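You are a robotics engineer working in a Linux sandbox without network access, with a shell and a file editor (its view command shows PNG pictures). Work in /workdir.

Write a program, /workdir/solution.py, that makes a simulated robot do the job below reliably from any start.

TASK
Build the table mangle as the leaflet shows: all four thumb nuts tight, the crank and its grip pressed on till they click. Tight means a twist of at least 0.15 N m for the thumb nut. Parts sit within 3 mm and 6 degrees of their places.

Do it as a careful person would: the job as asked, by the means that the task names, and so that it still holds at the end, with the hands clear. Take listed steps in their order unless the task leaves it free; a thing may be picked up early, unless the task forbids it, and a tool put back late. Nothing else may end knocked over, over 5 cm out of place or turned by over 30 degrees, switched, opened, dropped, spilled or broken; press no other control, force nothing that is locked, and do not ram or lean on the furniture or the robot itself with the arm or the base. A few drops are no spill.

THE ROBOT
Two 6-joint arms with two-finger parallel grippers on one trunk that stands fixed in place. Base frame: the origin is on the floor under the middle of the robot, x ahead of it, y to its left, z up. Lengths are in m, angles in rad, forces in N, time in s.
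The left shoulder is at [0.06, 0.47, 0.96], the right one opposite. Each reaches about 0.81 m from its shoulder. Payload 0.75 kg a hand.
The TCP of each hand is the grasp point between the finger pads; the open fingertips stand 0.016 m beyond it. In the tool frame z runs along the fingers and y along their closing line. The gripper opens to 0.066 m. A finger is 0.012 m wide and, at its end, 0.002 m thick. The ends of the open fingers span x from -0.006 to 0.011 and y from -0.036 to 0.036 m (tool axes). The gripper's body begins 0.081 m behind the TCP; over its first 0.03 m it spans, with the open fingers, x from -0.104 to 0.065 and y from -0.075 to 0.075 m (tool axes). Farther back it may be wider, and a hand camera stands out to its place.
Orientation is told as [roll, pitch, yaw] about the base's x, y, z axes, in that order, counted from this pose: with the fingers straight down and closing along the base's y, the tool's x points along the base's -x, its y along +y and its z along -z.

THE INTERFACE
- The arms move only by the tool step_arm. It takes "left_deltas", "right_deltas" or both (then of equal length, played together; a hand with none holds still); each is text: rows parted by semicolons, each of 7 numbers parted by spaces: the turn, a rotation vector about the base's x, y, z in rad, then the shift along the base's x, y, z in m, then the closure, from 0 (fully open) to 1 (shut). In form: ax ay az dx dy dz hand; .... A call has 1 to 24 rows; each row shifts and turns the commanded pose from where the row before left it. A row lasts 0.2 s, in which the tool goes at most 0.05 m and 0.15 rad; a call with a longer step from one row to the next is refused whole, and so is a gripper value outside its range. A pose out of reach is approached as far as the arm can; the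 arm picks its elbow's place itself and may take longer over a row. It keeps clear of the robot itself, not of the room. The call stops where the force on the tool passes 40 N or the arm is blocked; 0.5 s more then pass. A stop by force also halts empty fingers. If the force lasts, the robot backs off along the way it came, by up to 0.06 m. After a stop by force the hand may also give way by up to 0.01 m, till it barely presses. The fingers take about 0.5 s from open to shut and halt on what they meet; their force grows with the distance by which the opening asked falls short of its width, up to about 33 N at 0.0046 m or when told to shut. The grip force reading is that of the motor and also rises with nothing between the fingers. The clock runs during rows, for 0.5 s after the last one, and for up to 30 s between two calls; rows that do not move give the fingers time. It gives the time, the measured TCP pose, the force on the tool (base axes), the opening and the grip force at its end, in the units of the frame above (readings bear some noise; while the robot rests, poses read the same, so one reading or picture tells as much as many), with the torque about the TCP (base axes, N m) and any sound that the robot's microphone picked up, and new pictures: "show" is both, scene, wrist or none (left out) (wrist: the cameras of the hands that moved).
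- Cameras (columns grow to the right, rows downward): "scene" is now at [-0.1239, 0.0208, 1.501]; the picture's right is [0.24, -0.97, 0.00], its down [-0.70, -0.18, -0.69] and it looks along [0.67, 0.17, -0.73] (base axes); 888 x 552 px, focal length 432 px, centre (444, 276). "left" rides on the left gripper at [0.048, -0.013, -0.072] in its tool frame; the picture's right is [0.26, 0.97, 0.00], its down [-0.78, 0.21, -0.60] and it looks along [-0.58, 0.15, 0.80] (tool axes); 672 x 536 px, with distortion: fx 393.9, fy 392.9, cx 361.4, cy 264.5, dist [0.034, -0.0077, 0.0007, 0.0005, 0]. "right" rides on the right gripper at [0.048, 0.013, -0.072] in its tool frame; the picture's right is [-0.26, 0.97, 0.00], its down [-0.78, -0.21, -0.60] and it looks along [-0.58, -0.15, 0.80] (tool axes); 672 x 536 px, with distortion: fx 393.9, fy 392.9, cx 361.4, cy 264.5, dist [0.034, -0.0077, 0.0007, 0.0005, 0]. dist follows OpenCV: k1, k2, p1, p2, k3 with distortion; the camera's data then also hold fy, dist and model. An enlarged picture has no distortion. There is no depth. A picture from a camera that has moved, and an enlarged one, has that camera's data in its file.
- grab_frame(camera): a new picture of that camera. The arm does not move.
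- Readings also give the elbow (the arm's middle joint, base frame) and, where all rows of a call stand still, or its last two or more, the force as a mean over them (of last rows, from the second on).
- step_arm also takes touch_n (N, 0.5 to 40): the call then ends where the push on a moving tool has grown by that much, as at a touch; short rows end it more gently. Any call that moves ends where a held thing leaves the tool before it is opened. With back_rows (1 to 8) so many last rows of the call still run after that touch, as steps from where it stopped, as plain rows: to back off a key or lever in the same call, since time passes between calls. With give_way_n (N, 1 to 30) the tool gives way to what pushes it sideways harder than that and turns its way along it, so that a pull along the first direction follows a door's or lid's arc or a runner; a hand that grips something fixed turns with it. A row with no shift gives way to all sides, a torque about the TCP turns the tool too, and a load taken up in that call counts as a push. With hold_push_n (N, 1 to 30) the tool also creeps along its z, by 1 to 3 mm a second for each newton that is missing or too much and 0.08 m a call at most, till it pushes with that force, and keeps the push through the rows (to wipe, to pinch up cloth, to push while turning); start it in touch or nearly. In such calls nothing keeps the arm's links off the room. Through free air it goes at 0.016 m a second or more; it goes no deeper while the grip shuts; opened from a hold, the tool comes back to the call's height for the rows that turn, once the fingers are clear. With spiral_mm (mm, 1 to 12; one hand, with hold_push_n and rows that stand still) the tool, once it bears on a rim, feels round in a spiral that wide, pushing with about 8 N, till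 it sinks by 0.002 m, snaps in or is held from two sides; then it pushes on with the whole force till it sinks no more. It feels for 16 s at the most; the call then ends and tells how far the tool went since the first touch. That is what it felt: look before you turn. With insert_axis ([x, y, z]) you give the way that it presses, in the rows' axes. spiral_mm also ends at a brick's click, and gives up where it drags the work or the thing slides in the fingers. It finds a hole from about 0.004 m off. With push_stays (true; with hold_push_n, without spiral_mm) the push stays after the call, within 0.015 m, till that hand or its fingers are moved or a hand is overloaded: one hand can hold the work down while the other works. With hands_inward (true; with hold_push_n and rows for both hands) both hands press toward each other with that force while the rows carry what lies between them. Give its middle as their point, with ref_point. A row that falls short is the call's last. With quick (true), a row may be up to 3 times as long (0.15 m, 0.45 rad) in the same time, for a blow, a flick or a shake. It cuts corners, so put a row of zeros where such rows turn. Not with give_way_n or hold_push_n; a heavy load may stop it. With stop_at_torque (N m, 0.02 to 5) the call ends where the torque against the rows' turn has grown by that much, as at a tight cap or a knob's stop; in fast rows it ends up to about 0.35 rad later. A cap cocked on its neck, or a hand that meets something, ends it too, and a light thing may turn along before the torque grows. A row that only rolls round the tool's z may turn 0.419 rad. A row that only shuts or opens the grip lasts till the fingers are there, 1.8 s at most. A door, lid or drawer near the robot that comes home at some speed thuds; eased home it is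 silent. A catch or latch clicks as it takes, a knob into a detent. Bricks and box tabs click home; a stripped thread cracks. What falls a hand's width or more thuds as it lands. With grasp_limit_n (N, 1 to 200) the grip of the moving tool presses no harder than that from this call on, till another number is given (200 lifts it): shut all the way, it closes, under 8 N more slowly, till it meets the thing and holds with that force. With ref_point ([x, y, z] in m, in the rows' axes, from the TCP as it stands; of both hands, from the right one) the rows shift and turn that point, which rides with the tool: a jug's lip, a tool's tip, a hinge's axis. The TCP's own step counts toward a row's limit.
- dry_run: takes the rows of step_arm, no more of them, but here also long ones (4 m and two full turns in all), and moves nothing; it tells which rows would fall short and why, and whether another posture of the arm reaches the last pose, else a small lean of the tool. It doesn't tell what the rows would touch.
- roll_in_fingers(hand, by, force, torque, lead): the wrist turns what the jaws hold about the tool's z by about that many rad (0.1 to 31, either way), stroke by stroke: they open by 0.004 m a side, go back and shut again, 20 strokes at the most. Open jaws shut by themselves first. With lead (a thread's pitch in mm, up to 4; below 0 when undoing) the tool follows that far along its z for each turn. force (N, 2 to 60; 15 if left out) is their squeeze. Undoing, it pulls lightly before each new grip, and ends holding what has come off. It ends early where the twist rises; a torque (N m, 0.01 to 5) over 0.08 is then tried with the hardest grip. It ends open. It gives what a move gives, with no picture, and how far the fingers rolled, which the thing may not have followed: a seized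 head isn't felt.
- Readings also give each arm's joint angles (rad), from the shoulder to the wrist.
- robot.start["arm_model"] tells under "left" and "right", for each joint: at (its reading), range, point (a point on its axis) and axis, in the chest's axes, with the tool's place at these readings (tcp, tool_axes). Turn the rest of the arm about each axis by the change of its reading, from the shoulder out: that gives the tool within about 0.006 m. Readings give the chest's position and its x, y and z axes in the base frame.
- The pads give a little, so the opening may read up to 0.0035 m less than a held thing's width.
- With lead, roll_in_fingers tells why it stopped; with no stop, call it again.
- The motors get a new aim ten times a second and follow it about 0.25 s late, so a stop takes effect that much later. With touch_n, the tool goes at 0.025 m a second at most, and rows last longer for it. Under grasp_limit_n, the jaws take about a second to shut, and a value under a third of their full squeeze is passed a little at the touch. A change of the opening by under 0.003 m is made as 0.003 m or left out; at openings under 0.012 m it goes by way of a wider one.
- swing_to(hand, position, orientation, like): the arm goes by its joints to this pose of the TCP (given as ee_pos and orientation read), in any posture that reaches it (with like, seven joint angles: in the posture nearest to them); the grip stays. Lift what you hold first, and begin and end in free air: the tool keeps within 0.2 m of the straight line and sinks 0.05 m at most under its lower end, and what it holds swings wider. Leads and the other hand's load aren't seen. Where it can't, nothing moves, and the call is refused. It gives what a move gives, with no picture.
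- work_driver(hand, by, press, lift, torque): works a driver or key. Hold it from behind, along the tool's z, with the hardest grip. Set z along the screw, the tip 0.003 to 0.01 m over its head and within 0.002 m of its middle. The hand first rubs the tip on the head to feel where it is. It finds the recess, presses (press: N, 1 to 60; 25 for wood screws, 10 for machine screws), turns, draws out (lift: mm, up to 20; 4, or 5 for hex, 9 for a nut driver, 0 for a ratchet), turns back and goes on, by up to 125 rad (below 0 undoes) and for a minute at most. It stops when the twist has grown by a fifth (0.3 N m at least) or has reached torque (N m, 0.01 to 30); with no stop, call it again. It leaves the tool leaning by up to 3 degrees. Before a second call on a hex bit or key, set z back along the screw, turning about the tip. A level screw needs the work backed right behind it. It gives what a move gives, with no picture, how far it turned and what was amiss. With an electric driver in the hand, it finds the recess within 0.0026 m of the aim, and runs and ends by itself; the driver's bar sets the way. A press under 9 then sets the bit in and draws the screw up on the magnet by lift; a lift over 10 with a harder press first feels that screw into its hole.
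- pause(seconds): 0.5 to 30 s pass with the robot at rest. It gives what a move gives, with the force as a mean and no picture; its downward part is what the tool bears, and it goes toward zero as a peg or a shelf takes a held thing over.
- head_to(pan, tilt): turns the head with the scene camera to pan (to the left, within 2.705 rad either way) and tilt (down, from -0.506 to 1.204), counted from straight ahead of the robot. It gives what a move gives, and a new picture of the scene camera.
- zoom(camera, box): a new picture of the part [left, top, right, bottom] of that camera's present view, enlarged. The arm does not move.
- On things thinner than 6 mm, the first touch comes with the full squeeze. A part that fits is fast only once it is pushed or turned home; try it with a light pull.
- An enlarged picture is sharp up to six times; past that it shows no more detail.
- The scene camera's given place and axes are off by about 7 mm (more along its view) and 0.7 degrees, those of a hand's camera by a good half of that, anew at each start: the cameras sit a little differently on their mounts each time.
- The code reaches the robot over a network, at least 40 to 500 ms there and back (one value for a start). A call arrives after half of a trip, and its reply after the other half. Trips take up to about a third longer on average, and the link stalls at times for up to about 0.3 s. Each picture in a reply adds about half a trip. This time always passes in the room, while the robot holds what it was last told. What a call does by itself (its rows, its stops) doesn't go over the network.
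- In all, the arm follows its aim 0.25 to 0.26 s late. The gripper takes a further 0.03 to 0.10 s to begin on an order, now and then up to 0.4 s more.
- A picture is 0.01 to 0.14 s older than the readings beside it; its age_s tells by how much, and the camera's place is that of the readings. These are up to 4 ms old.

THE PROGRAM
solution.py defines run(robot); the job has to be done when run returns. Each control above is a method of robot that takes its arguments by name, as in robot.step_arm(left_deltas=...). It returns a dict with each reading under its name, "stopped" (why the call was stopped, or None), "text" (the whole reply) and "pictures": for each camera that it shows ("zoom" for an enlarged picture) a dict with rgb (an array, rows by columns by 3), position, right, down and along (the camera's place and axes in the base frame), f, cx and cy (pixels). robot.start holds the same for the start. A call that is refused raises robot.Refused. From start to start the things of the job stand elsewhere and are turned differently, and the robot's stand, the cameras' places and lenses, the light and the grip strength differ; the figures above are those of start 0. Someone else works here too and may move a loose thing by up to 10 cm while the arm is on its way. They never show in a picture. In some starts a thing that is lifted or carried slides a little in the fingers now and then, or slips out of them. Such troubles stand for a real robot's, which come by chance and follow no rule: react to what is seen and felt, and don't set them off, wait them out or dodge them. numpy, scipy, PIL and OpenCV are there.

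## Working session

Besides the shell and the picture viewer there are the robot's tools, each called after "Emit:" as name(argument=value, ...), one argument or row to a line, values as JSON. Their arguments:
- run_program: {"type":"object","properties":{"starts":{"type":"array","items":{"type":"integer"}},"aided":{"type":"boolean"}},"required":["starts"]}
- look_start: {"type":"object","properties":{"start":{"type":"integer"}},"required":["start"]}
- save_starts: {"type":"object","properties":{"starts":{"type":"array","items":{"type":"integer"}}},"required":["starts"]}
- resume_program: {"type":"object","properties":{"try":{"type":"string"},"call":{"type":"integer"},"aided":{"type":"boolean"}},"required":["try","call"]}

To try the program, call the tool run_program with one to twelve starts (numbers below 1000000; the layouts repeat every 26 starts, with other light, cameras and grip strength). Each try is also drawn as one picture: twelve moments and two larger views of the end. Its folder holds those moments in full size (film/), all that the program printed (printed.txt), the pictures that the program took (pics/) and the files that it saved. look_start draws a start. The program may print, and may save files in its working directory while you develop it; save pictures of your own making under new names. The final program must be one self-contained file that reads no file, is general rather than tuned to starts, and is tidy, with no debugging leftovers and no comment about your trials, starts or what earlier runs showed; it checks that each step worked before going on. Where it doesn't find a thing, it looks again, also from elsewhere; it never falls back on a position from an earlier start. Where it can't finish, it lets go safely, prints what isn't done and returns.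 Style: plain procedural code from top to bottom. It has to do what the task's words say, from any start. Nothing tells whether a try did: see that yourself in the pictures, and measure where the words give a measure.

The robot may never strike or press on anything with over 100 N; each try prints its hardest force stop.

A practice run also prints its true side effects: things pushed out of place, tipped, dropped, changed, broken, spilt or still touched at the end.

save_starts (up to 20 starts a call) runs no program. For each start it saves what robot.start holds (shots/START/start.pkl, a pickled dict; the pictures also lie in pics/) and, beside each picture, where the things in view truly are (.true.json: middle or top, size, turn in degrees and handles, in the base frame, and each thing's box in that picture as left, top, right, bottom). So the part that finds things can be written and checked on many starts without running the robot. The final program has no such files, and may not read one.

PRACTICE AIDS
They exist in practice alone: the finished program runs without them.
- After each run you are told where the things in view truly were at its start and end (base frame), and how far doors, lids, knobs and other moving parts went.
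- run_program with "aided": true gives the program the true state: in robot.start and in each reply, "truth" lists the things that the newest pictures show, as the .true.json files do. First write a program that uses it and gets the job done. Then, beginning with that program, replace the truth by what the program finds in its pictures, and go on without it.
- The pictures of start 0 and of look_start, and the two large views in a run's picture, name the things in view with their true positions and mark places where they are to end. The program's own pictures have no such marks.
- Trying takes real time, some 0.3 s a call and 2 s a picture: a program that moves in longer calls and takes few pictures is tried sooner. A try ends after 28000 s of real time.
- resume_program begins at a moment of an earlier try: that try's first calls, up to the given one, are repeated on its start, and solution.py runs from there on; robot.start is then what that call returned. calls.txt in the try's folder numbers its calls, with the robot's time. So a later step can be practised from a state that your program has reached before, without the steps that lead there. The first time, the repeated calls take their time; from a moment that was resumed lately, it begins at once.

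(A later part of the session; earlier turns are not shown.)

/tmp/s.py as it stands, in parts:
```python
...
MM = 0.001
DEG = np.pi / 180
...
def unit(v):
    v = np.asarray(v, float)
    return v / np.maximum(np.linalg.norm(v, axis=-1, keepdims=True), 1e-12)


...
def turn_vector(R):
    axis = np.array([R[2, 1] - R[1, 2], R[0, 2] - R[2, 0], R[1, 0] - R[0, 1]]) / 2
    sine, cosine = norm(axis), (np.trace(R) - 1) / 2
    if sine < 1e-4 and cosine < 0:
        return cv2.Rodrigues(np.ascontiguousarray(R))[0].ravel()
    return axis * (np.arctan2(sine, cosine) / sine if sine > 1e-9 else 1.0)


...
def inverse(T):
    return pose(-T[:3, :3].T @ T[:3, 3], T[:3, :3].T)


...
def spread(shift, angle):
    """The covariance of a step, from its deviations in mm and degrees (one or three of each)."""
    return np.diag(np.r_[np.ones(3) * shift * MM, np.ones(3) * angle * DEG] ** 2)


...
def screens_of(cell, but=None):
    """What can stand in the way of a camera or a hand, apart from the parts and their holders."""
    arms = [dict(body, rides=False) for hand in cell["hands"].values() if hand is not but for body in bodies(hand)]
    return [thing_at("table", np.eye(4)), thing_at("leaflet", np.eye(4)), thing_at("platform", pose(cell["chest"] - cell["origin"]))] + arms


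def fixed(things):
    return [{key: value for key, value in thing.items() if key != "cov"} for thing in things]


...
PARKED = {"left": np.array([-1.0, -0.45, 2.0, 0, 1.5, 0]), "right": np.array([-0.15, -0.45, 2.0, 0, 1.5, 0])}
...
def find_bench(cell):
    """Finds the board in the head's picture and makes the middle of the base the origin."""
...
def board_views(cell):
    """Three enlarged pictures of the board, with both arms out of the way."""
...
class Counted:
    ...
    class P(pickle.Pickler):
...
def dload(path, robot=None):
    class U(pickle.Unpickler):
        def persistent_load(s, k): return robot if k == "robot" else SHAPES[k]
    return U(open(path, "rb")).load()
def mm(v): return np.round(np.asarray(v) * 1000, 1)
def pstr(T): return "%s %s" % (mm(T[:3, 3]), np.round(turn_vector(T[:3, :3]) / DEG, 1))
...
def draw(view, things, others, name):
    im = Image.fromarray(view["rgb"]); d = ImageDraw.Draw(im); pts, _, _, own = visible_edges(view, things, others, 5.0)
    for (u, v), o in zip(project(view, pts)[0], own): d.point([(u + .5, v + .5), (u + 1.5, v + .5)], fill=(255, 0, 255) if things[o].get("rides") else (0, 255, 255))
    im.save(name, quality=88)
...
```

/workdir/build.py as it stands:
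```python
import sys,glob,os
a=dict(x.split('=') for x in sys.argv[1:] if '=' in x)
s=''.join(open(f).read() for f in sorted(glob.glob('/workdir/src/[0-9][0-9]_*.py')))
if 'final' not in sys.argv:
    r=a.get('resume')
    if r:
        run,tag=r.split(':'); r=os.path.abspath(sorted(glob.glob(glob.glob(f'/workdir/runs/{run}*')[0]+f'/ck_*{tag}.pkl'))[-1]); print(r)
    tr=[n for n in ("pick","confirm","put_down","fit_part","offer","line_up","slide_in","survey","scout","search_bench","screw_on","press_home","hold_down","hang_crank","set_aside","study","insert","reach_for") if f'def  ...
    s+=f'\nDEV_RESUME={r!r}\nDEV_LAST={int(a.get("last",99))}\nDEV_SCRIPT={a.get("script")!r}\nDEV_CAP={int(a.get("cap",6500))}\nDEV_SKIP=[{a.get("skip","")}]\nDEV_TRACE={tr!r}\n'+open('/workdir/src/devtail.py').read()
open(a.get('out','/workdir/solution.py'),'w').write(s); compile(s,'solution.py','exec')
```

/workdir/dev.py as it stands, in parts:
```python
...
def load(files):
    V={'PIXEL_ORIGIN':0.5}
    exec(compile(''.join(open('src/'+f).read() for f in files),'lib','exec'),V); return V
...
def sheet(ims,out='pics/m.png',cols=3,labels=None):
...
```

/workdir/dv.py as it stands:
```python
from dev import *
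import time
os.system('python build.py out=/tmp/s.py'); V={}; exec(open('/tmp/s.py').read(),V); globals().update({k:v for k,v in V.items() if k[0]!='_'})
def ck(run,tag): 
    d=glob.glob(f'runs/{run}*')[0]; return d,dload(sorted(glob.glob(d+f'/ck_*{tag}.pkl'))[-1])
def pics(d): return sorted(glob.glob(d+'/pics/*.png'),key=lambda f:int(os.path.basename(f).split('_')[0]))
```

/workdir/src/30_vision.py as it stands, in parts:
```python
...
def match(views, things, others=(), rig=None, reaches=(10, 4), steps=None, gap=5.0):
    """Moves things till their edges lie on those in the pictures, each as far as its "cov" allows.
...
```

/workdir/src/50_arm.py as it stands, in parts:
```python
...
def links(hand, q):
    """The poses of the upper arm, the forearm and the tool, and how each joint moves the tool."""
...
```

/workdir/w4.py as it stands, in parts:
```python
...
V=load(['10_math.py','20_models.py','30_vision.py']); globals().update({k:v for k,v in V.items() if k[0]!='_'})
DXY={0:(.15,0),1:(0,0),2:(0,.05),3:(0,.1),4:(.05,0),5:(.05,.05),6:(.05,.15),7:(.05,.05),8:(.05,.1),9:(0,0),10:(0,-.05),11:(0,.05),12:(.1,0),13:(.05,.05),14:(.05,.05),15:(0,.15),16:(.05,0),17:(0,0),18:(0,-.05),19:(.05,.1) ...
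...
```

View /workdir/pics/m.png

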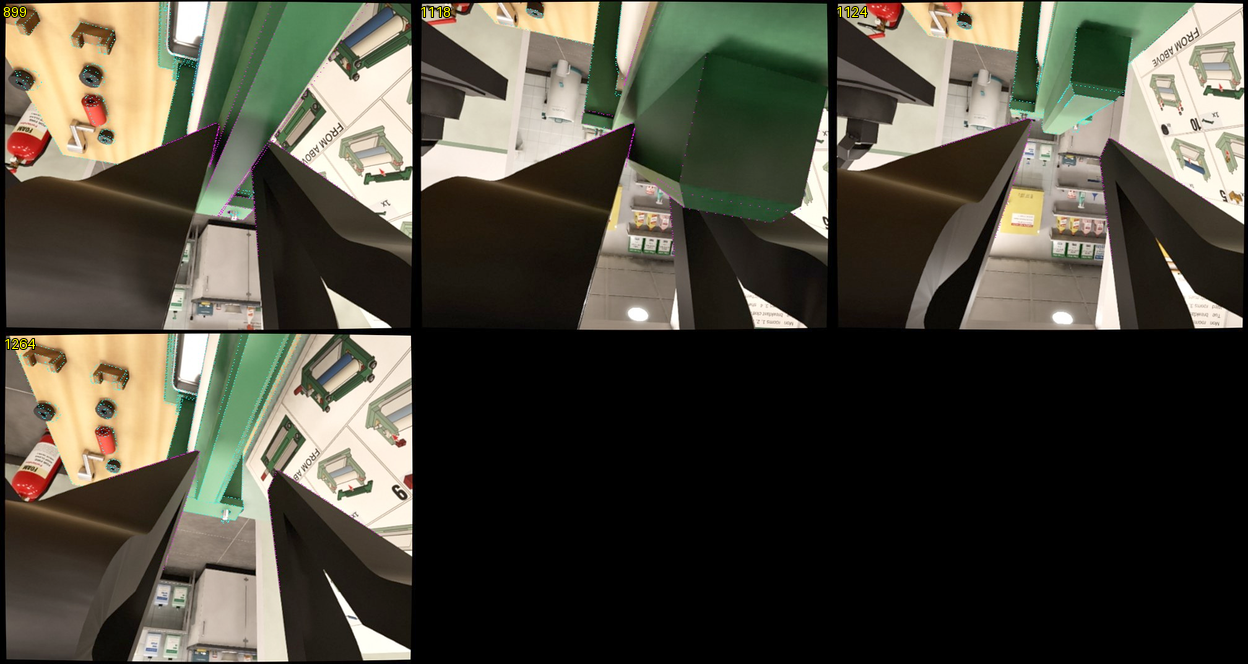

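View /workdir/runs/035_start283/film.png

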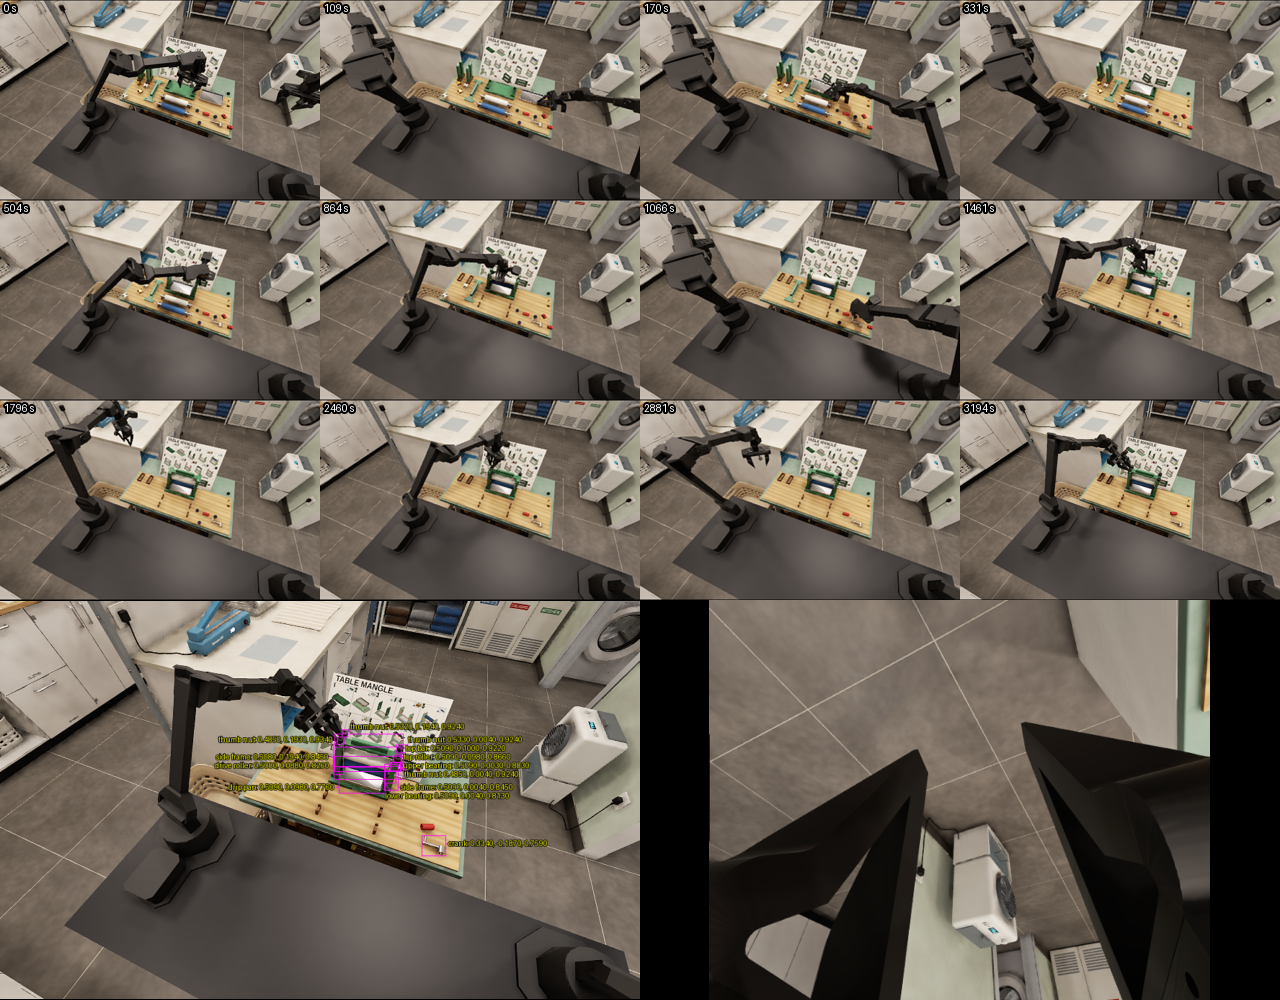

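```bash
cd /workdir && head -24 runs/035_start283/log.txt | cut -c1-120; grep origin runs/035_start283/log.txt; cat > w68.py <<'E'
from dv import *
d=glob.glob(f'runs/{sys.argv[1]}*')[0]; last=None
for f in sorted(glob.glob(d+'/lk/*.pkl')):
    c=dload(f)['cell']; b=c['things'][2]['pose']; fr=[t['pose'][:3,3] for t in c['things'] if t['name']=='frame' and t.get('mounted')]
    key=np.r_[b[:3,3],np.sum(fr,0) if fr else np.zeros(3),c['scene']['pose'][:3,3]]
    if last is None or np.abs(key-last).max()>0.7*MM: print(f[-8:-4],'base',pstr(b),'frames',[mm(p) for p in fr],'head',mm(c['scene']['pose'][:3,3])); last=key
E
python w68.py 035_start283 | head -70
```

```text
   2    9  move l 37 by [-159.6  625.3   97.9] miss [ 1.2  0.3 -1.4] F [2.6, 4.4, 3.6] 
   3   12  move r 8 by [-105.   -92.2   66.7] miss [-0.4  0.1  0.5] F [1.5, -2.2, 1.5] 
   4   12  SURVEY
   7   12   found top roller [-116.2   -1.    24.2] [ 0.1  0.  -0.2] r0.77 
   7   12   found frame [  6.2 253.8   0.1] [1.3 0.9 1.4] r0.70 
   7   12   found frame [  6.7 328.6   0.1] [1.1 1.  1.5] r0.67 
   7   12   found top bar [-74.4 179.3  -0.1] [ 1.4  0.4 90.7] r0.56 
   7   12   found drive roller [-181.5   -0.4   19.9] [-0.1  0.  -0.2] r0.52 
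   7   12   found drip pan [   9.2 -215.3   -0.1] [  1.6  -0.3 179.3] r0.46 
   7   12   found buffer [-108.4 -318.3   -0. ] [ -0.   -0.  -46.2] r0.72 
   7   12   found thumb nut [-209.9 -181.6   -0. ] [ 0.  -0.   1.4] r0.61 
   7   12   found buffer [-171.6 -360.    -0. ] [-0.  -0.   0.4] r0.57 
   7   12   found lower bearing [-60.5 314.9  -0. ] [   0.     0.  -134.9] r0.56 
   7   12   found thumb nut [-129.6 -151.    -0. ] [ 0.  -0.  -0.1] r0.56 
   7   12   found thumb nut [-131.8 -266.7   -0. ] [ 0.   0.  -0.2] r0.55 
   7   12   found upper bearing [-203.8  346.6   -0. ] [  0.2   0.1 -33.7] r0.55 
   7   12   found grip [-134.5 -188.2   11. ] [-0.  -0.   0.3] r0.53 
   7   12   found upper bearing [-65.5 253.4  -0. ] [ 0.1 -0.   7.2] r0.52 
   7   12   found lower bearing [-124.4  269.2   -0. ] [  0.1  -0.  -29.3] r0.42 
   7   12   found thumb nut [-131.2  395.4    6.6] [  -6.5 -121.9    3.1] r0.40 lean
   7   12   found crank [ 230.3 -332.2   18.7] [-51.1 -22.6  74.7] r0.37 lean
   7   12   find 35.3s missing []
   7   12   find 0.0s missing []
   7   12  SCOUT
  23   83  origin [483.  111.1 757.3]
0010 base [0. 0. 0.] [0. 0. 0.] frames [] head [-612.4  -87.7  738.6]
0138 base [ 3.  -0.5 -0. ] [ 0.  -0.  -0.2] frames [] head [-612.4  -87.7  738.6]
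0214 base [ 3.7 -0.5 -0. ] [ 0.  -0.  -0.2] frames [] head [-612.4  -87.7  738.6]
0229 base [ 2.7 -0.5 -0. ] [ 0.  -0.  -0.4] frames [] head [-612.4  -87.7  738.6]
0276 base [ 2.8 -0.5 -0. ] [ 0.  -0.  -0.4] frames [array([  1.1, -95.6,  16.7])] head [-612.4  -87.7  738.6]
0315 base [ 2.7 -0.4 -0. ] [ 0.  -0.  -0.3] frames [array([  1.1, -95.6,  16.7]), array([ 1.8, 94.5, 16.3])] head [-612.4  -87.7  738.6]
0442 base [ 2.3 -0.3 -0. ] [ 0.  -0.  -0.3] frames [array([  1.2, -95.1,  16.7]), array([ 2.6, 95.2, 16.5])] head [-612.4  -87.7  738.6]
0452 base [ 2.4 -0.4 -0. ] [ 0.  -0.  -0.3] frames [array([  1.2, -94.6,  16.7]), array([ 2.7, 95.5, 16.3])] head [-612.4  -87.7  738.6]
0467 base [ 2.3 -0.5 -0. ] [ 0.  -0.  -0.4] frames [array([  1.4, -94. ,  16.7]), array([ 2.8, 95.8, 16.2])] head [-612.4  -87.7  738.6]
0505 base [ 2.5 -0.7 -0. ] [ 0.  -0.  -0.4] frames [array([  1.1, -93.4,  16.6]), array([ 3.2, 96.1, 15.7])] head [-612.4  -87.7  738.6]
0544 base [ 2.9 -0.8 -0. ] [ 0.  -0.  -0.4] frames [array([  1.2, -93.7,  16.2]), array([ 3.4, 95.6, 15.6])] head [-612.4  -87.7  738.6]
0558 base [ 2.9 -0.9 -0. ] [ 0.  -0.  -0.4] frames [array([  1.8, -93.5,  16. ]), array([ 3.6, 95.7, 15.5])] head [-612.4  -87.7  738.6]
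0590 base [ 2.7 -0.9 -0. ] [ 0.  -0.  -0.5] frames [array([  1.9, -93.1,  15.8]), array([ 4.1, 95.9, 15. ])] head [-612.4  -87.7  738.6]
0625 base [ 2.4 -0.9 -0. ] [ 0.  -0.  -0.5] frames [array([  2.2, -94. ,  15.9]), array([ 4.1, 95.9, 14.9])] head [-612.4  -87.7  738.6]
0633 base [ 2.3 -0.9 -0. ] [ 0.  -0.  -0.5] frames [array([  2.3, -94.8,  16. ]), array([ 4.1, 95.9, 14.9])] head [-612.4  -87.7  738.6]
0655 base [ 2.3 -0.8 -0. ] [ 0.  -0.  -0.5] frames [array([  2.3, -95. ,  16.1]), array([ 3.6, 94.8, 14.9])] head [-612.4  -87.7  738.6]
0671 base [ 2.2 -0.7 -0. ] [ 0.  -0.  -0.4] frames [array([  2.3, -95. ,  16.1]), array([ 2.9, 94.1, 15. ])] head [-612.4  -87.7  738.6]
0722 base [ 2.2 -0.7 -0. ] [ 0.  -0.  -0.4] frames [array([  2.6, -95.7,  16. ]), array([ 2.5, 94. , 15.1])] head [-612.4  -87.7  738.6]
0731 base [ 2.2 -0.7 -0. ] [ 0.  -0.  -0.4] frames [array([  3. , -96.5,  16. ]), array([ 2.5, 94. , 15.1])] head [-612.4  -87.7  738.6]
0748 base [ 2.2 -0.7 -0. ] [ 0.  -0.  -0.4] frames [array([  3.3, -97.3,  16. ]), array([ 2.5, 94. , 15.1])] head [-612.4  -87.7  738.6]
0815 base [ 2.2 -0.7 -0. ] [ 0.  -0.  -0.4] frames [array([  3.3, -97.3,  16. ]), array([ 1.8, 94.2, 15.4])] head [-612.4  -87.7  738.6]
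0870 base [ 2.8 -0.8 -0. ] [ 0.  -0.  -0.5] frames [array([  3.4, -97. ,  15.9]), array([ 1.5, 94.9, 15.5])] head [-612.4  -87.7  738.6]
0886 base [ 2.9 -0.8 -0. ] [ 0.1 -0.  -0.5] frames [array([  3.3, -96.4,  15.7]), array([ 1.6, 95.1, 15.4])] head [-612.4  -87.7  738.6]
0913 base [ 3.  -0.8 -0. ] [ 0.1 -0.  -0.4] frames [array([  3.1, -96.3,  15.5]), array([ 1.9, 94.2, 15.4])] head [-612.4  -87.7  738.6]
0934 base [ 3.2 -0.8 -0. ] [ 0.1 -0.  -0.4] frames [array([  2.9, -96. ,  15.5]), array([ 2.1, 94.9, 15.3])] head [-612.4  -87.7  738.6]
0974 base [ 3.2 -1.  -0. ] [ 0.1 -0.  -0.4] frames [array([  2.9, -95.4,  15.4]), array([ 2.6, 95. , 15.2])] head [-612.4  -87.7  738.6]
1039 base [ 3.2 -1.3 -0. ] [ 0.1 -0.  -0.4] frames [array([  2.4, -95. ,  14.9]), array([ 3.5, 94.7, 15. ])] head [-612.4  -87.7  738.6]
1092 base [ 3.3 -1.6 -0. ] [ 0.1 -0.  -0.4] frames [array([  2.2, -94.5,  14.7]), array([ 4.1, 94.9, 14.7])] head [-612.4  -87.7  738.6]
1155 base [ 3.1 -1.6 -0. ] [ 0.1 -0.  -0.5] frames [array([  2. , -94.3,  14.7]), array([ 5.1, 95.1, 14.2])] head [-612.4  -87.7  738.6]
1220 base [ 3.2 -1.7 -0. ] [ 0.1 -0.  -0.5] frames [array([  2. , -94.5,  14.9]), array([ 5.8, 95.2, 13.7])] head [-612.4  -87.7  738.6]
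1273 base [ 3.2 -1.7 -0. ] [ 0.1 -0.  -0.5] frames [array([  2.2, -94.6,  14.8]), array([ 6.3, 95.3, 13.4])] head [-612.4  -87.7  738.6]
1287 base [ 3.2 -1.7 -0. ] [ 0.1 -0.  -0.5] frames [array([  2.5, -95.3,  14.7]), array([ 6.3, 95.3, 13.4])] head [-612.4  -87.7  738.6]
1560 base [ 3.2 -1.8 -0. ] [ 0.1 -0.  -0.5] frames [array([  2.2, -95.8,  14.9]), array([ 6.3, 95. , 13.4])] head [-612.4  -87.7  738.6]
1574 base [ 3.2 -1.8 -0. ] [ 0.1 -0.  -0.5] frames [array([  2.8, -95.9,  15. ]), array([ 6.5, 95.2, 13.4])] head [-612.4  -87.7  738.6]
1697 base [ 3.2 -1.7 -0. ] [ 0.1 -0.  -0.5] frames [array([  3.4, -96.2,  15.5]), array([ 6.5, 95.4, 13.5])] head [-618.1  -79.4  747.8]
1709 base [ 3.1 -1.7 -0. ] [ 0.1 -0.  -0.5] frames [array([  3.4, -96.2,  15.5]), array([ 6.5, 95.4, 13.5])] head [-626.1  -71.1  751.1]
1721 base [ 3.1 -1.7 -0. ] [ 0.1 -0.  -0.5] frames [array([  3.4, -96.2,  15.5]), array([ 6.4, 95.1, 13.5])] head [-627.4  -68.5  751.9]
1792 base [ 3.1 -1.6 -0. ] [ 0.1 -0.  -0.4] frames [array([  3. , -96.1,  15.4]), array([ 5.9, 95.5, 13.5])] head [-627.4  -68.5  751.9]
1814 base [ 3.3 -1.2 -0. ] [ 0.1 -0.  -0.4] frames [array([  2.7, -96.9,  15.3]), array([ 5.9, 95.5, 13.5])] head [-627.4  -68.5  751.9]
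1864 base [ 3.3 -1.  -0.1] [ 0.1 -0.  -0.5] frames [array([  2.2, -97.7,  15.3]), array([ 5.9, 95.5, 13.5])] head [-627.4  -68.5  751.9]
```

```bash
cd /workdir && cat > w69.py <<'E'
from dv import *
from w4 import DXY
import json
def pic(f):
    j=json.load(open(f[:-4]+'.json')); j['rgb']=np.array(Image.open(f).convert('RGB')); return j
class Fake:
    def __init__(s,d): s.P=[f for f in pics(d) if not os.path.basename(f).startswith('000')][:4]
    def grab_frame(s,camera): return {'pictures':{'scene':pic(s.P[0])}}
    def zoom(s,**k): s.P.append(s.P.pop(1)); return {'pictures':{'zoom':pic(s.P[-1])}}
def fake_cell(d):
    c=dload(sorted(glob.glob(d+'/ck_*s00.pkl'))[0])['cell']
    for h in c['hands'].values():
        h['shoulder']=h['shoulder']+c['origin']; h['error']=np.zeros(18); h['q']=PARKED[h['side']].copy(); h['read']=links(h,h['q'])[2]
    c.update(origin=np.zeros(3),things=[],mounted={},robot=Fake(d)); return c
RUNS=[d for d in sorted(glob.glob('runs/0[2-9]*')) if glob.glob(d+'/ck_*s00.pkl') and len(pics(d))>8 and int(d[5:8])>=28 and 'SURVEY' in open(d+'/log.txt').read(600)]
if __name__=='__main__':
  V['dlog']=lambda *a:0
  for d in [d for d in RUNS if len(sys.argv)<2 or any(a in d for a in sys.argv[1:])]:
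    s=int(d.split('start')[1])%26; B=np.array([.4576+DXY[s][0],.15+DXY[s][1],.75]); c=fake_cell(d); t=time.time()
    find_bench(c); h0=c['scene']['pose'].copy(); views=board_views(c); told=inverse(c['scene']['fix'])@c['scene']['pose']
    fit=match(views,fixed(c['things']),screens_of(c),None,(4,))
    print(d[5:],s,'origin err',mm(c['origin']-B),'head err',mm(told[:3,3]-B-c['scene']['pose'][:3,3]),np.round(turn_vector(c['scene']['fix'][:3,:3])/DEG,1),'moved',mm(c['scene']['pose'][:3,3]-h0[:3,3]),'score %.2f'%fit['score'],np.round(fit['scores']*100),fit['counts'],'%.0fs'%(time.time()-t),flush=True)
E
python w69.py; rm -rf ov lk log.txt; sed -n '/^def match/,$p' src/30_vision.py
```

```text
def match(views, things, others=(), rig=None, reaches=(10, 4), steps=None, gap=5.0):
    """Moves things till their edges lie on those in the pictures, each as far as its "cov" allows.

    The rig, a hand or the head, may move as well and takes along the views and things that ride on
    it. steps[0] is the rig's step about its pivot and steps[1:] are those of the things about their
    middles. Each thing gets a score, the share of its edge points that found an edge.
    """
    rig = rig or {"pivot": np.zeros(3)}
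    steps = np.zeros((len(things) + 1, 6)) if steps is None else steps.copy()
    pivots = [rig["pivot"]] + [middle_of(thing) for thing in things]
    free = [k for k, item in enumerate([rig] + things) if "cov" in item]
    weight = block_diag(*[np.linalg.inv(([rig] + things)[k]["cov"]) for k in free])
    riding = np.array([thing.get("rides", False) for thing in things], int)
    seen, hits, owners = 0 * weight, np.zeros(0), np.zeros(0, int)
    for reach in tuple(reaches) + (None,):
        lift = nudge(steps[0], pivots[0])
        here = [ridden(dict(thing, pose=nudge(step, pivot) @ thing["pose"]), lift) for thing, step, pivot in zip(things, steps[1:], pivots[1:])]
        shifted = [ridden(view, lift) for view in views]
        if reach is None:
            break
        data = []
        for view in shifted:
            screens = [ridden(thing, lift) for thing in list(others) + view.get("screens", [])]
            points, normals, _, owner = visible_edges(view, here, screens, gap if reach < 8 else 1.5 * gap)
            if len(points):
                slopes = np.zeros((len(points), len(steps), 6))
                slopes[:, 0] = edge_slopes(view, points, normals, pivots[0] + steps[0, :3]) * (riding[owner] - view.get("rides", 0))[:, None]
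                slopes[np.arange(len(points)), owner + 1] = edge_slopes(view, points, normals, np.array([middle_of(t) for t in here])[owner])
                data.append((slopes[:, free].reshape(len(points), -1), owner, *edge_candidates(view, project(view, points)[0], normals, reach)))
        if not data:
            continue
        slopes, owners, offsets, strengths = (np.concatenate(part) for part in zip(*data))
        step = np.zeros(len(weight))
        for width in np.geomspace(reach / 2, max(0.7, reach / 7), 7):
            share = strengths * np.exp(-0.5 * ((offsets - (slopes @ step)[:, None]) / width) ** 2)
            total = share.sum(1) + 1e-9
            trust = total / (total + 0.2) * np.minimum(total, 1) / (2 * width) ** 2
            seen = slopes.T @ (slopes * trust[:, None])
            step = np.linalg.solve(seen + weight, slopes.T @ (trust * (share * offsets).sum(1) / total) - weight @ steps[free].ravel())
        steps[free] += step.reshape(-1, 6)
        hits = (strengths * np.exp(-0.5 * (offsets - (slopes @ step)[:, None]) ** 2)).max(axis=1)
    covs = np.linalg.inv(seen + weight)
    covs = {k: covs[6 * n:6 * n + 6, 6 * n:6 * n + 6] for n, k in enumerate(free)}
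    counts = np.bincount(owners, minlength=len(things))
    scores = np.bincount(owners, hits, len(things)) / np.maximum(counts, 1)
    return {"steps": steps, "things": here, "views": shifted, "covs": covs, "scores": scores, "counts": counts, "lift": lift,
            "score": hits.sum() / (len(hits) + 5), "strain": float(steps[free].ravel() @ weight @ steps[free].ravel())}


def merit(fit):
    return fit["score"] - 0.002 * fit["strain"]


def ridden(item, lift):
    return dict(item, pose=lift @ item["pose"]) if item.get("rides") else item


def edge_fields(image, blur=1.0):
    """How strongly each pixel lies on an edge, as the cosine and sine of twice the edge's angle."""
    gx, gy = cv2.Sobel(image, -1, 1, 0) / 8, cv2.Sobel(image, -1, 0, 1) / 8
    xx, xy, yy = (gx * gx).sum(2), (gx * gy).sum(2), (gy * gy).sum(2)
    power = np.sqrt(xx + yy) + 1e-6
    return [cv2.GaussianBlur(a / power / (power + 6), (0, 0), blur) for a in (xx - yy, 2 * xy)]


def fields_of(view, scale):
    if ("fields", scale) not in view["smooth"]:
        view["smooth"]["fields", scale] = edge_fields(smoothed(view, 0.7 if scale == 1 else 0.6 * scale)[::scale, ::scale])
    return view["smooth"]["fields", scale]


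def best_shifts(view, group, others, reach, count):
    """The shifts in the picture, of up to reach pixels, at which the group's edges meet most edges."""
    scale = max(1, int(round(reach / 20)))
    points, normals, _, _ = visible_edges(view, group, others, 3.0 * scale)
    if len(points) < 8:
        return []
    half = int(reach / scale) + 1
    fields = [np.pad(field, (half, half + 1)) for field in fields_of(view, scale)]
    total = np.zeros((2 * half + 1,) * 2, np.float32)
    for (u, v), (nx, ny) in zip(np.round(project(view, points)[0] / scale).astype(int), normals):
        window = np.s_[v:v + 2 * half + 1, u:u + 2 * half + 1]
        total += (nx * nx - ny * ny) * fields[0][window] + 2 * nx * ny * fields[1][window]
    rows, columns = np.nonzero(total == cv2.dilate(total, np.ones((5, 5), np.uint8)))
    order = np.argsort(-total[rows, columns])[:count]
    return [(total[rows[k], columns[k]] / len(points), (np.array([columns[k], rows[k]]) - half) * scale) for k in order]


def search(view, things, others=(), rig=None, count=3):
    """Like match, from several starts. What may be far off is the rig or, with none, the one thing."""
    points = visible_edges(view, things, others, 8.0)[0]
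    if len(points) < 4:
        return match([view], things, others, rig, (4,))
    cov, pivot, row, sign = (rig["cov"], rig["pivot"], 0, -1) if rig else (things[0]["cov"], middle_of(things[0]), 1, 1)
    slopes = np.stack([sign * edge_slopes(view, points, np.tile(axis, (len(points), 1)), pivot) for axis in np.eye(2)], axis=1)
    common = slopes.mean(0)
    gain = cov @ common.T @ np.linalg.inv(common @ cov @ common.T + np.eye(2))
    reach = min(3 * np.sqrt(np.linalg.eigvalsh(common @ cov @ common.T)[-1]), 160)
    rest = np.linalg.cholesky(cov - gain @ common @ cov + 1e-12 * np.eye(6))
    _, sizes, modes = np.linalg.svd(slopes.reshape(-1, 6) @ rest / np.sqrt(len(points)), full_matrices=False)
    starts = []
    for share in (0, -1, 1, -2, 2)[:1 if sizes[0] < 3 else 3 if sizes[0] < 6 else 5] if reach > 6 else ():
        steps = np.zeros((len(things) + 1, 6))
        steps[row] = share * rest @ modes[0]
        bent = match([view], things, others, rig, (), steps)
        for value, shift in best_shifts(bent["views"][0], bent["things"], [ridden(t, bent["lift"]) for t in others], reach, count):
            start = steps.copy()
            start[row] += gain @ shift
            starts.append((value, start))
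    starts.sort(key=lambda start: -start[0])
    starts = [start for value, start in starts[:count] if value > 0.75 * starts[0][0]] or [None]
    reaches = (int(np.clip(2.5 * sizes[0], 8, 30)), 8, 4)[int(sizes[0] < 4):]
    return max((match([view], things, others, rig, reaches, start) for start in starts), key=merit)


def wood_of(view, things):
    """Where the picture shows the board's wood, where it ought to, and where that can be told: on the table and on the green things."""
    board, table = (silhouette(view, [thing for thing in things if thing["name"] == name]) for name in ("board", "table"))
    green = [thing for thing in things if thing["name"] in ("base", "frame", "top bar") and not thing.get("rides")]
    rest = [thing for thing in without(things, *green) if thing["name"] not in ("board", "table")]
    zone = table * view["valid"] > cv2.dilate(silhouette(view, rest), np.ones((5, 5), np.uint8))
    due, tones = board > silhouette(view, green), smoothed(view, 0.7)
    if min((zone & due).sum(), (zone & ~due).sum()) < 500:
        return due, due, zone & False
    red = tones[..., 0] - tones[..., 1]
    return red > 0.6 * np.median(red[zone & due]) + 0.4 * np.median(red[zone & ~due]), due, zone


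def sampled(image, pixels):
    column, row = np.moveaxis(np.clip(np.round(pixels), 0, np.array(image.shape[1::-1]) - 1).astype(int), -1, 0)
    return image[row, column]


def scatter(view, things, others, rig=None, count=4):
    """Matches from the best of many random steps within the "cov" of the rig or, with none, of the one thing. The wood's border guides a rig too."""
    cov, pivot, row, sign = (rig["cov"], rig["pivot"], 0, -1) if rig else (things[0]["cov"], middle_of(things[0]), 1, 1)
    rng, root = np.random.default_rng(0), np.linalg.cholesky(cov + 1e-12 * np.eye(6))
    points, normals = visible_edges(view, things, others, 9.0)[:2]
    points, normals = points[::1 + len(points) // 300], normals[::1 + len(points) // 300]
    (nx, ny), (shown, due, zone) = normals.T, wood_of(view, things + others)
    to_wood = 8.0 * zone.any() * sum(side * sampled(due, project(view, points)[0] + 2 * side * normals) for side in BOTH)
    weights = np.column_stack([nx * nx - ny * ny, 2 * nx * ny, ny * to_wood, nx * to_wood]).ravel()
    steps = rng.standard_normal((1, 2400, 6)) * rng.choice([0.4, 0.8, 1.3], (1, 2400, 1)) @ root.T
    for scale, keep in ((4, 24), (2, 1)):
        fields = np.dstack([*fields_of(view, scale), *np.gradient(cv2.GaussianBlur(shown.astype(np.float32), (0, 0), 0.8 * scale)[::scale, ::scale])])
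        swung = np.cross(steps[..., None, 3:], points - pivot)
        pixels = project(view, points + sign * (steps[..., None, :3] + swung) + np.cross(steps[..., None, 3:], swung) / 2)[0]
        values = sampled(fields, pixels / scale).reshape(*steps.shape[:2], -1) @ weights
        order = np.argsort(-values, axis=1)[:, :keep]
        best, values = np.take_along_axis(steps, order[..., None], 1).reshape(-1, 6), np.take_along_axis(values, order, 1).ravel()
        steps = best[:, None] + 0.12 * rng.standard_normal((len(best), 60, 6)) @ root.T
    starts, lever = [np.zeros(6)], np.repeat([1, 0.1 if rig else things[0]["shape"]["radius"]], 3)
    for step in best[np.argsort(-values)]:
        if len(starts) <= count and all(norm((step - start) * lever) > 2 * MM for start in starts):
            starts.append(step)
    return [match([view], things, others, rig, (7, 4) if rig else (10, 6, 4), np.outer(np.eye(len(things) + 1)[row], start)) for start in starts]


def silhouette(view, things):
    """The pixels that the things cover. Edges that pass behind the camera are cut off before it."""
    mask, near = np.zeros(view["valid"].shape, np.uint8), 0.01
    for thing in things:
        for body in thing["shape"]["solids"] if in_view(view, thing) else ():
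            corners, ends = carry(thing["pose"], body["corners"]), carry(thing["pose"], body["edges"][:, :2])
            depth = project(view, ends)[1] - near
            cut = depth[:, 0] * depth[:, 1] < 0
            (a, b), (p, q) = ends[cut].transpose(1, 0, 2), depth[cut].T
            points = np.vstack([corners[project(view, corners)[1] > near], a + (b - a) * (p / (p - q))[:, None]])
            if len(points):
                cv2.fillConvexPoly(mask, cv2.convexHull(np.round(project(view, points)[0] * 8).astype(np.int32)), 1, shift=3)
    return maskTraceback (most recent call last):
  File "/workdir/w69.py", line 21, in <module>
    fit=match(views,fixed(c['things']),screens_of(c),None,(4,))
  File "<string>", line 549, in match
ValueError: matmul: Input operand 1 has a mismatch in its core dimension 0, with gufunc signature (n?,k),(k,m?)->(n?,m?) (size 1 is different from 0)
```

```bash
cd /workdir && sed -i 's/screens_of(c),None,(4,))/screens_of(c),{"pivot":np.zeros(3),"cov":spread(.01,.001)},(4,))/' w69.py && python w69.py; rm -rf ov lk log.txt
```

```text
029_start105 1 origin err [-2.7  2.  -1.9] head err [ 4.2 -1.8  3.9] [-0.4 -0.8  0. ] moved [-6.9  3.9 -5.8] score 0.66 [60. 62. 70.] [ 401 1273 1821] 1s
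029_start107 3 origin err [  7.1 -11.3   1.6] head err [ 6.1 -9.2  2.5] [-0.5 -0.3  0.1] moved [ 1.  -2.1 -0.9] score 0.62 [60. 57. 66.] [1137 1374 2053] 1s
029_start116 12 origin err [ 4.6 -4.  -2.3] head err [ 1.5  0.  -3.3] [ 0.1 -0.2 -0.5] moved [ 3.1 -4.1  1. ] score 0.62 [63. 58. 65.] [1273 1289 1787] 1s
029_start127 23 origin err [ 2.4 -0.3 -3.1] head err [ 4.2  1.1 -1.5] [-0.1 -0.6 -0.1] moved [-1.9 -1.4 -1.7] score 0.51 [44. 49. 58.] [1269 1315 1908] 1s
030_start105 1 origin err [-3.5  1.9 -2.3] head err [ 4.  -1.9  3.8] [-0.4 -0.8  0. ] moved [-7.6  3.8 -6.1] score 0.66 [61. 62. 70.] [ 398 1273 1821] 1s
030_start130 0 origin err [ 5.3 -4.7 10.3] head err [-2.5  2.8  6.1] [ 0.1  0.6 -0.3] moved [ 7.8 -7.5  4.2] score 0.60 [62. 55. 63.] [1260 1384 1771] 1s
030_start137 7 origin err [17.2  8.6 -9.1] head err [ 12.3   2.7 -11.6] [-0.7 -0.1 -0.3] moved [4.9 5.9 2.5] score 0.63 [58. 60. 68.] [1120 1307 1853] 1s
030_start152 22 origin err [ 11.5 -20.6   6.6] head err [ 4.5 -6.2  8.7] [ 0.8  0.4 -0.6] moved [  7.  -14.4  -2.1] score 0.59 [65. 53. 59.] [1298 1319 2035] 1s
031_start156 0 origin err [-0.5 -2.6  3. ] head err [-5.4  0.1 -0.7] [-0.3  0.3  0.1] moved [ 5.  -2.7  3.7] score 0.59 [56. 57. 62.] [1182 1229 1902] 1s
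031_start170 14 origin err [16.8  9.5 -5.1] head err [15.1  9.9 -5.1] [-0.3 -0.4  0. ] moved [ 1.7 -0.5 -0.1] score 0.63 [61. 57. 68.] [1253 1312 2104] 1s
031_start174 18 origin err [12.9 -4.8 -8.7] head err [10.8 -3.4 -9.6] [-0.6 -0.1  0. ] moved [ 2.1 -1.4  0.9] score 0.60 [60. 57. 62.] [1215 1295 1875] 1s
031_start181 25 origin err [-1.9 -7.6  9.9] head err [-2.2 -6.7 11.6] [ 0.4 -0.5 -0.1] moved [ 0.3 -0.9 -1.7] score 0.61 [55. 57. 67.] [1128 1363 2028] 1s
032_start208 0 origin err [ 8.7 -2.   0.4] head err [ 5.7 -2.3 -1. ] [ 0.2  0.1 -0.2] moved [3.  0.3 1.4] score 0.64 [63. 61. 67.] [1146 1230 1802] 1s
032_start211 3 origin err [ 3.1 -1.8  3.1] head err [ 5.1 -6.3  4.9] [-0.4 -0.3 -0.3] moved [-2.   4.5 -1.8] score 0.65 [61. 59. 71.] [1178 1364 2050] 1s
032_start222 14 origin err [13.6 -5.1  2. ] head err [ 6.9 -1.1 -0.7] [ 0.5  0.2 -0.4] moved [ 6.7 -4.   2.7] score 0.62 [60. 56. 69.] [1278 1353 1949] 1s
032_start231 23 origin err [15.5  4.   2.3] head err [ 6.4  3.2 -3.4] [-0.8  0.5 -0.1] moved [9.1 0.8 5.7] score 0.63 [61. 60. 66.] [1231 1205 2032] 1s
035_start263 3 origin err [-4.3 -3.3  8.1] head err [-5.9 -4.5  8.7] [-0.4  0.1 -0.6] moved [ 1.6  1.1 -0.6] score 0.66 [71. 58. 70.] [ 791 1367 2073] 1s
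035_start266 6 origin err [-3.  -9.7 -3.2] head err [ -2.1   0.4 -12.5] [0.2 0.5 0.2] moved [ -0.9 -10.1   9.3] score 0.52 [45. 48. 58.] [1252 1249 2060] 1s
035_start274 14 origin err [  1.8 -13.9  10.3] head err [-2.9 -7.9  9.8] [-0.1 -0.1  0.2] moved [ 4.7 -6.1  0.5] score 0.62 [59. 58. 67.] [1137 1272 1937] 1s
035_start283 23 origin err [-24.6  11.1   7.3] head err [-30.3  16.1   1.1] [0.1 0.7 0.6] moved [ 5.7 -4.9  6.2] score 0.49 [52. 38. 55.] [1159 1270 1932] 1s
```

```bash
cd /workdir && cat > w70.py <<'E'
from w69 import *
V['dlog']=lambda *a:0
for d in [d for d in RUNS if len(sys.argv)<2 or any(a in d for a in sys.argv[1:])]:
    s=int(d.split('start')[1])%26; B=np.array([.4576+DXY[s][0],.15+DXY[s][1],.75]); c=fake_cell(d); t=time.time()
    find_bench(c); views=[dict(v,rides=True) for v in board_views(c)]; told=inverse(c['scene']['fix'])@c['scene']['pose']
    eye=views[0]['pose'][:3,3]; mid=np.array([-.08,0,0]); line=unit(mid-eye); a=unit(np.cross(line,Z)); b=np.cross(line,a); res=[]
    th=fixed(c['things']); sc=screens_of(c)
    for u,v in product((0,-1.3,1.3),(0,-1.3,1.3)):
        rig={'pivot':mid,'cov':spread(5,1.0)}; st=np.zeros((4,6)); st[0,3:]=(a*u+b*v)*DEG
        f=match(views,th,sc,rig,(10,6,4),st); f=match(f['views'],th,sc,rig,(6,4))
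        res.append((f['score'],mm(told[:3,3]-B-f['views'][0]['pose'][:3,3]),np.round(f['scores']*100)))
    print(d[5:],s,'now',mm(told[:3,3]-B-eye),'%.0fs'%(time.time()-t),'same start',res[0],'\n     best',max(res,key=lambda r:r[0]),np.round([r[0]*100 for r in res]),flush=True)
E
python w70.py 283 266 127 152 170 137 231 105; rm -rf ov lk log.txt
```

```text
029_start105 1 now [ 4.2 -1.8  3.9] 2s same start (np.float64(0.6647570173111235), array([ 5.6, -2.1,  4.9]), array([60., 63., 71.])) 
     best (np.float64(0.6650285696794723), array([ 5.6, -2.1,  4.9]), array([60., 63., 71.])) [66. 66. 66. 66. 67. 66. 66. 66. 66.]
029_start127 23 now [ 4.2  1.1 -1.5] 2s same start (np.float64(0.606833571827476), array([ 6.4, -0.2, -1.4]), array([58., 59., 64.])) 
     best (np.float64(0.6069298984318766), array([ 6.3, -0.2, -1.4]), array([58., 59., 64.])) [61. 61. 61. 52. 52. 52. 61. 61. 61.]
030_start105 1 now [ 4.  -1.9  3.8] 2s same start (np.float64(0.666179515558217), array([ 5.6, -2.1,  4.9]), array([61., 63., 71.])) 
     best (np.float64(0.666179515558217), array([ 5.6, -2.1,  4.9]), array([61., 63., 71.])) [67. 67. 67. 67. 67. 67. 67. 67. 67.]
030_start137 7 now [ 12.3   2.7 -11.6] 2s same start (np.float64(0.626304148797295), array([ 12.2,   2.3, -11.9]), array([57., 60., 68.])) 
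     best (np.float64(0.6274199771928018), array([ 12.2,   2.3, -11.9]), array([58., 60., 68.])) [63. 63. 63. 63. 63. 63. 63. 63. 63.]
030_start152 22 now [ 4.5 -6.2  8.7] 2s same start (np.float64(0.5913379594916486), array([ 3.2, -4.9,  8.1]), array([66., 53., 59.])) 
     best (np.float64(0.591719843117706), array([ 3.2, -4.9,  8.1]), array([66., 53., 59.])) [59. 59. 59. 59. 59. 59. 59. 59. 59.]
031_start170 14 now [15.1  9.9 -5.1] 2s same start (np.float64(0.630090055438776), array([15. , 10. , -5.2]), array([61., 57., 68.])) 
     best (np.float64(0.630090055438776), array([15. , 10. , -5.2]), array([61., 57., 68.])) [63. 63. 63. 63. 63. 63. 63. 63. 63.]
032_start231 23 now [ 6.4  3.2 -3.4] 2s same start (np.float64(0.6278861259461853), array([ 5.7,  3.3, -4.1]), array([61., 60., 66.])) 
     best (np.float64(0.6282453130830827), array([ 5.7,  3.3, -4.2]), array([61., 60., 66.])) [63. 63. 63. 63. 63. 63. 63. 63. 63.]
035_start266 6 now [ -2.1   0.4 -12.5] 2s same start (np.float64(0.6267578284904023), array([ 7.4,  1.1, -6. ]), array([59., 59., 68.])) 
     best (np.float64(0.6272441373204152), array([ 7.4,  1.2, -5.9]), array([59., 59., 68.])) [63. 63. 63. 61. 52. 62. 63. 63. 63.]
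035_start283 23 now [-30.3  16.1   1.1] 2s same start (np.float64(0.4917408542060688), array([-31.5,  17.6,   0.2]), array([53., 38., 55.])) 
     best (np.float64(0.4930144210488443), array([-31.2,  17. ,   0.5]), array([52., 38., 55.])) [49. 49. 47. 49. 49. 49. 47. 49. 48.]
```

```bash
cd /workdir && cat > w71.py <<'E'
from w69 import *
V['dlog']=lambda *a:0
d=[d for d in RUNS if sys.argv[1] in d][0]; c=fake_cell(d); find_bench(c); views=board_views(c); ims=[]
for v in views[:2]:
    draw(v,c['things'],screens_of(c),'/tmp/o.jpg'); ims.append(Image.open('/tmp/o.jpg').copy())
sheet(ims,cols=2,labels=[0,1])
E
python w71.py 283; rm -rf ov lk log.txt
```

```text
(no output)
```

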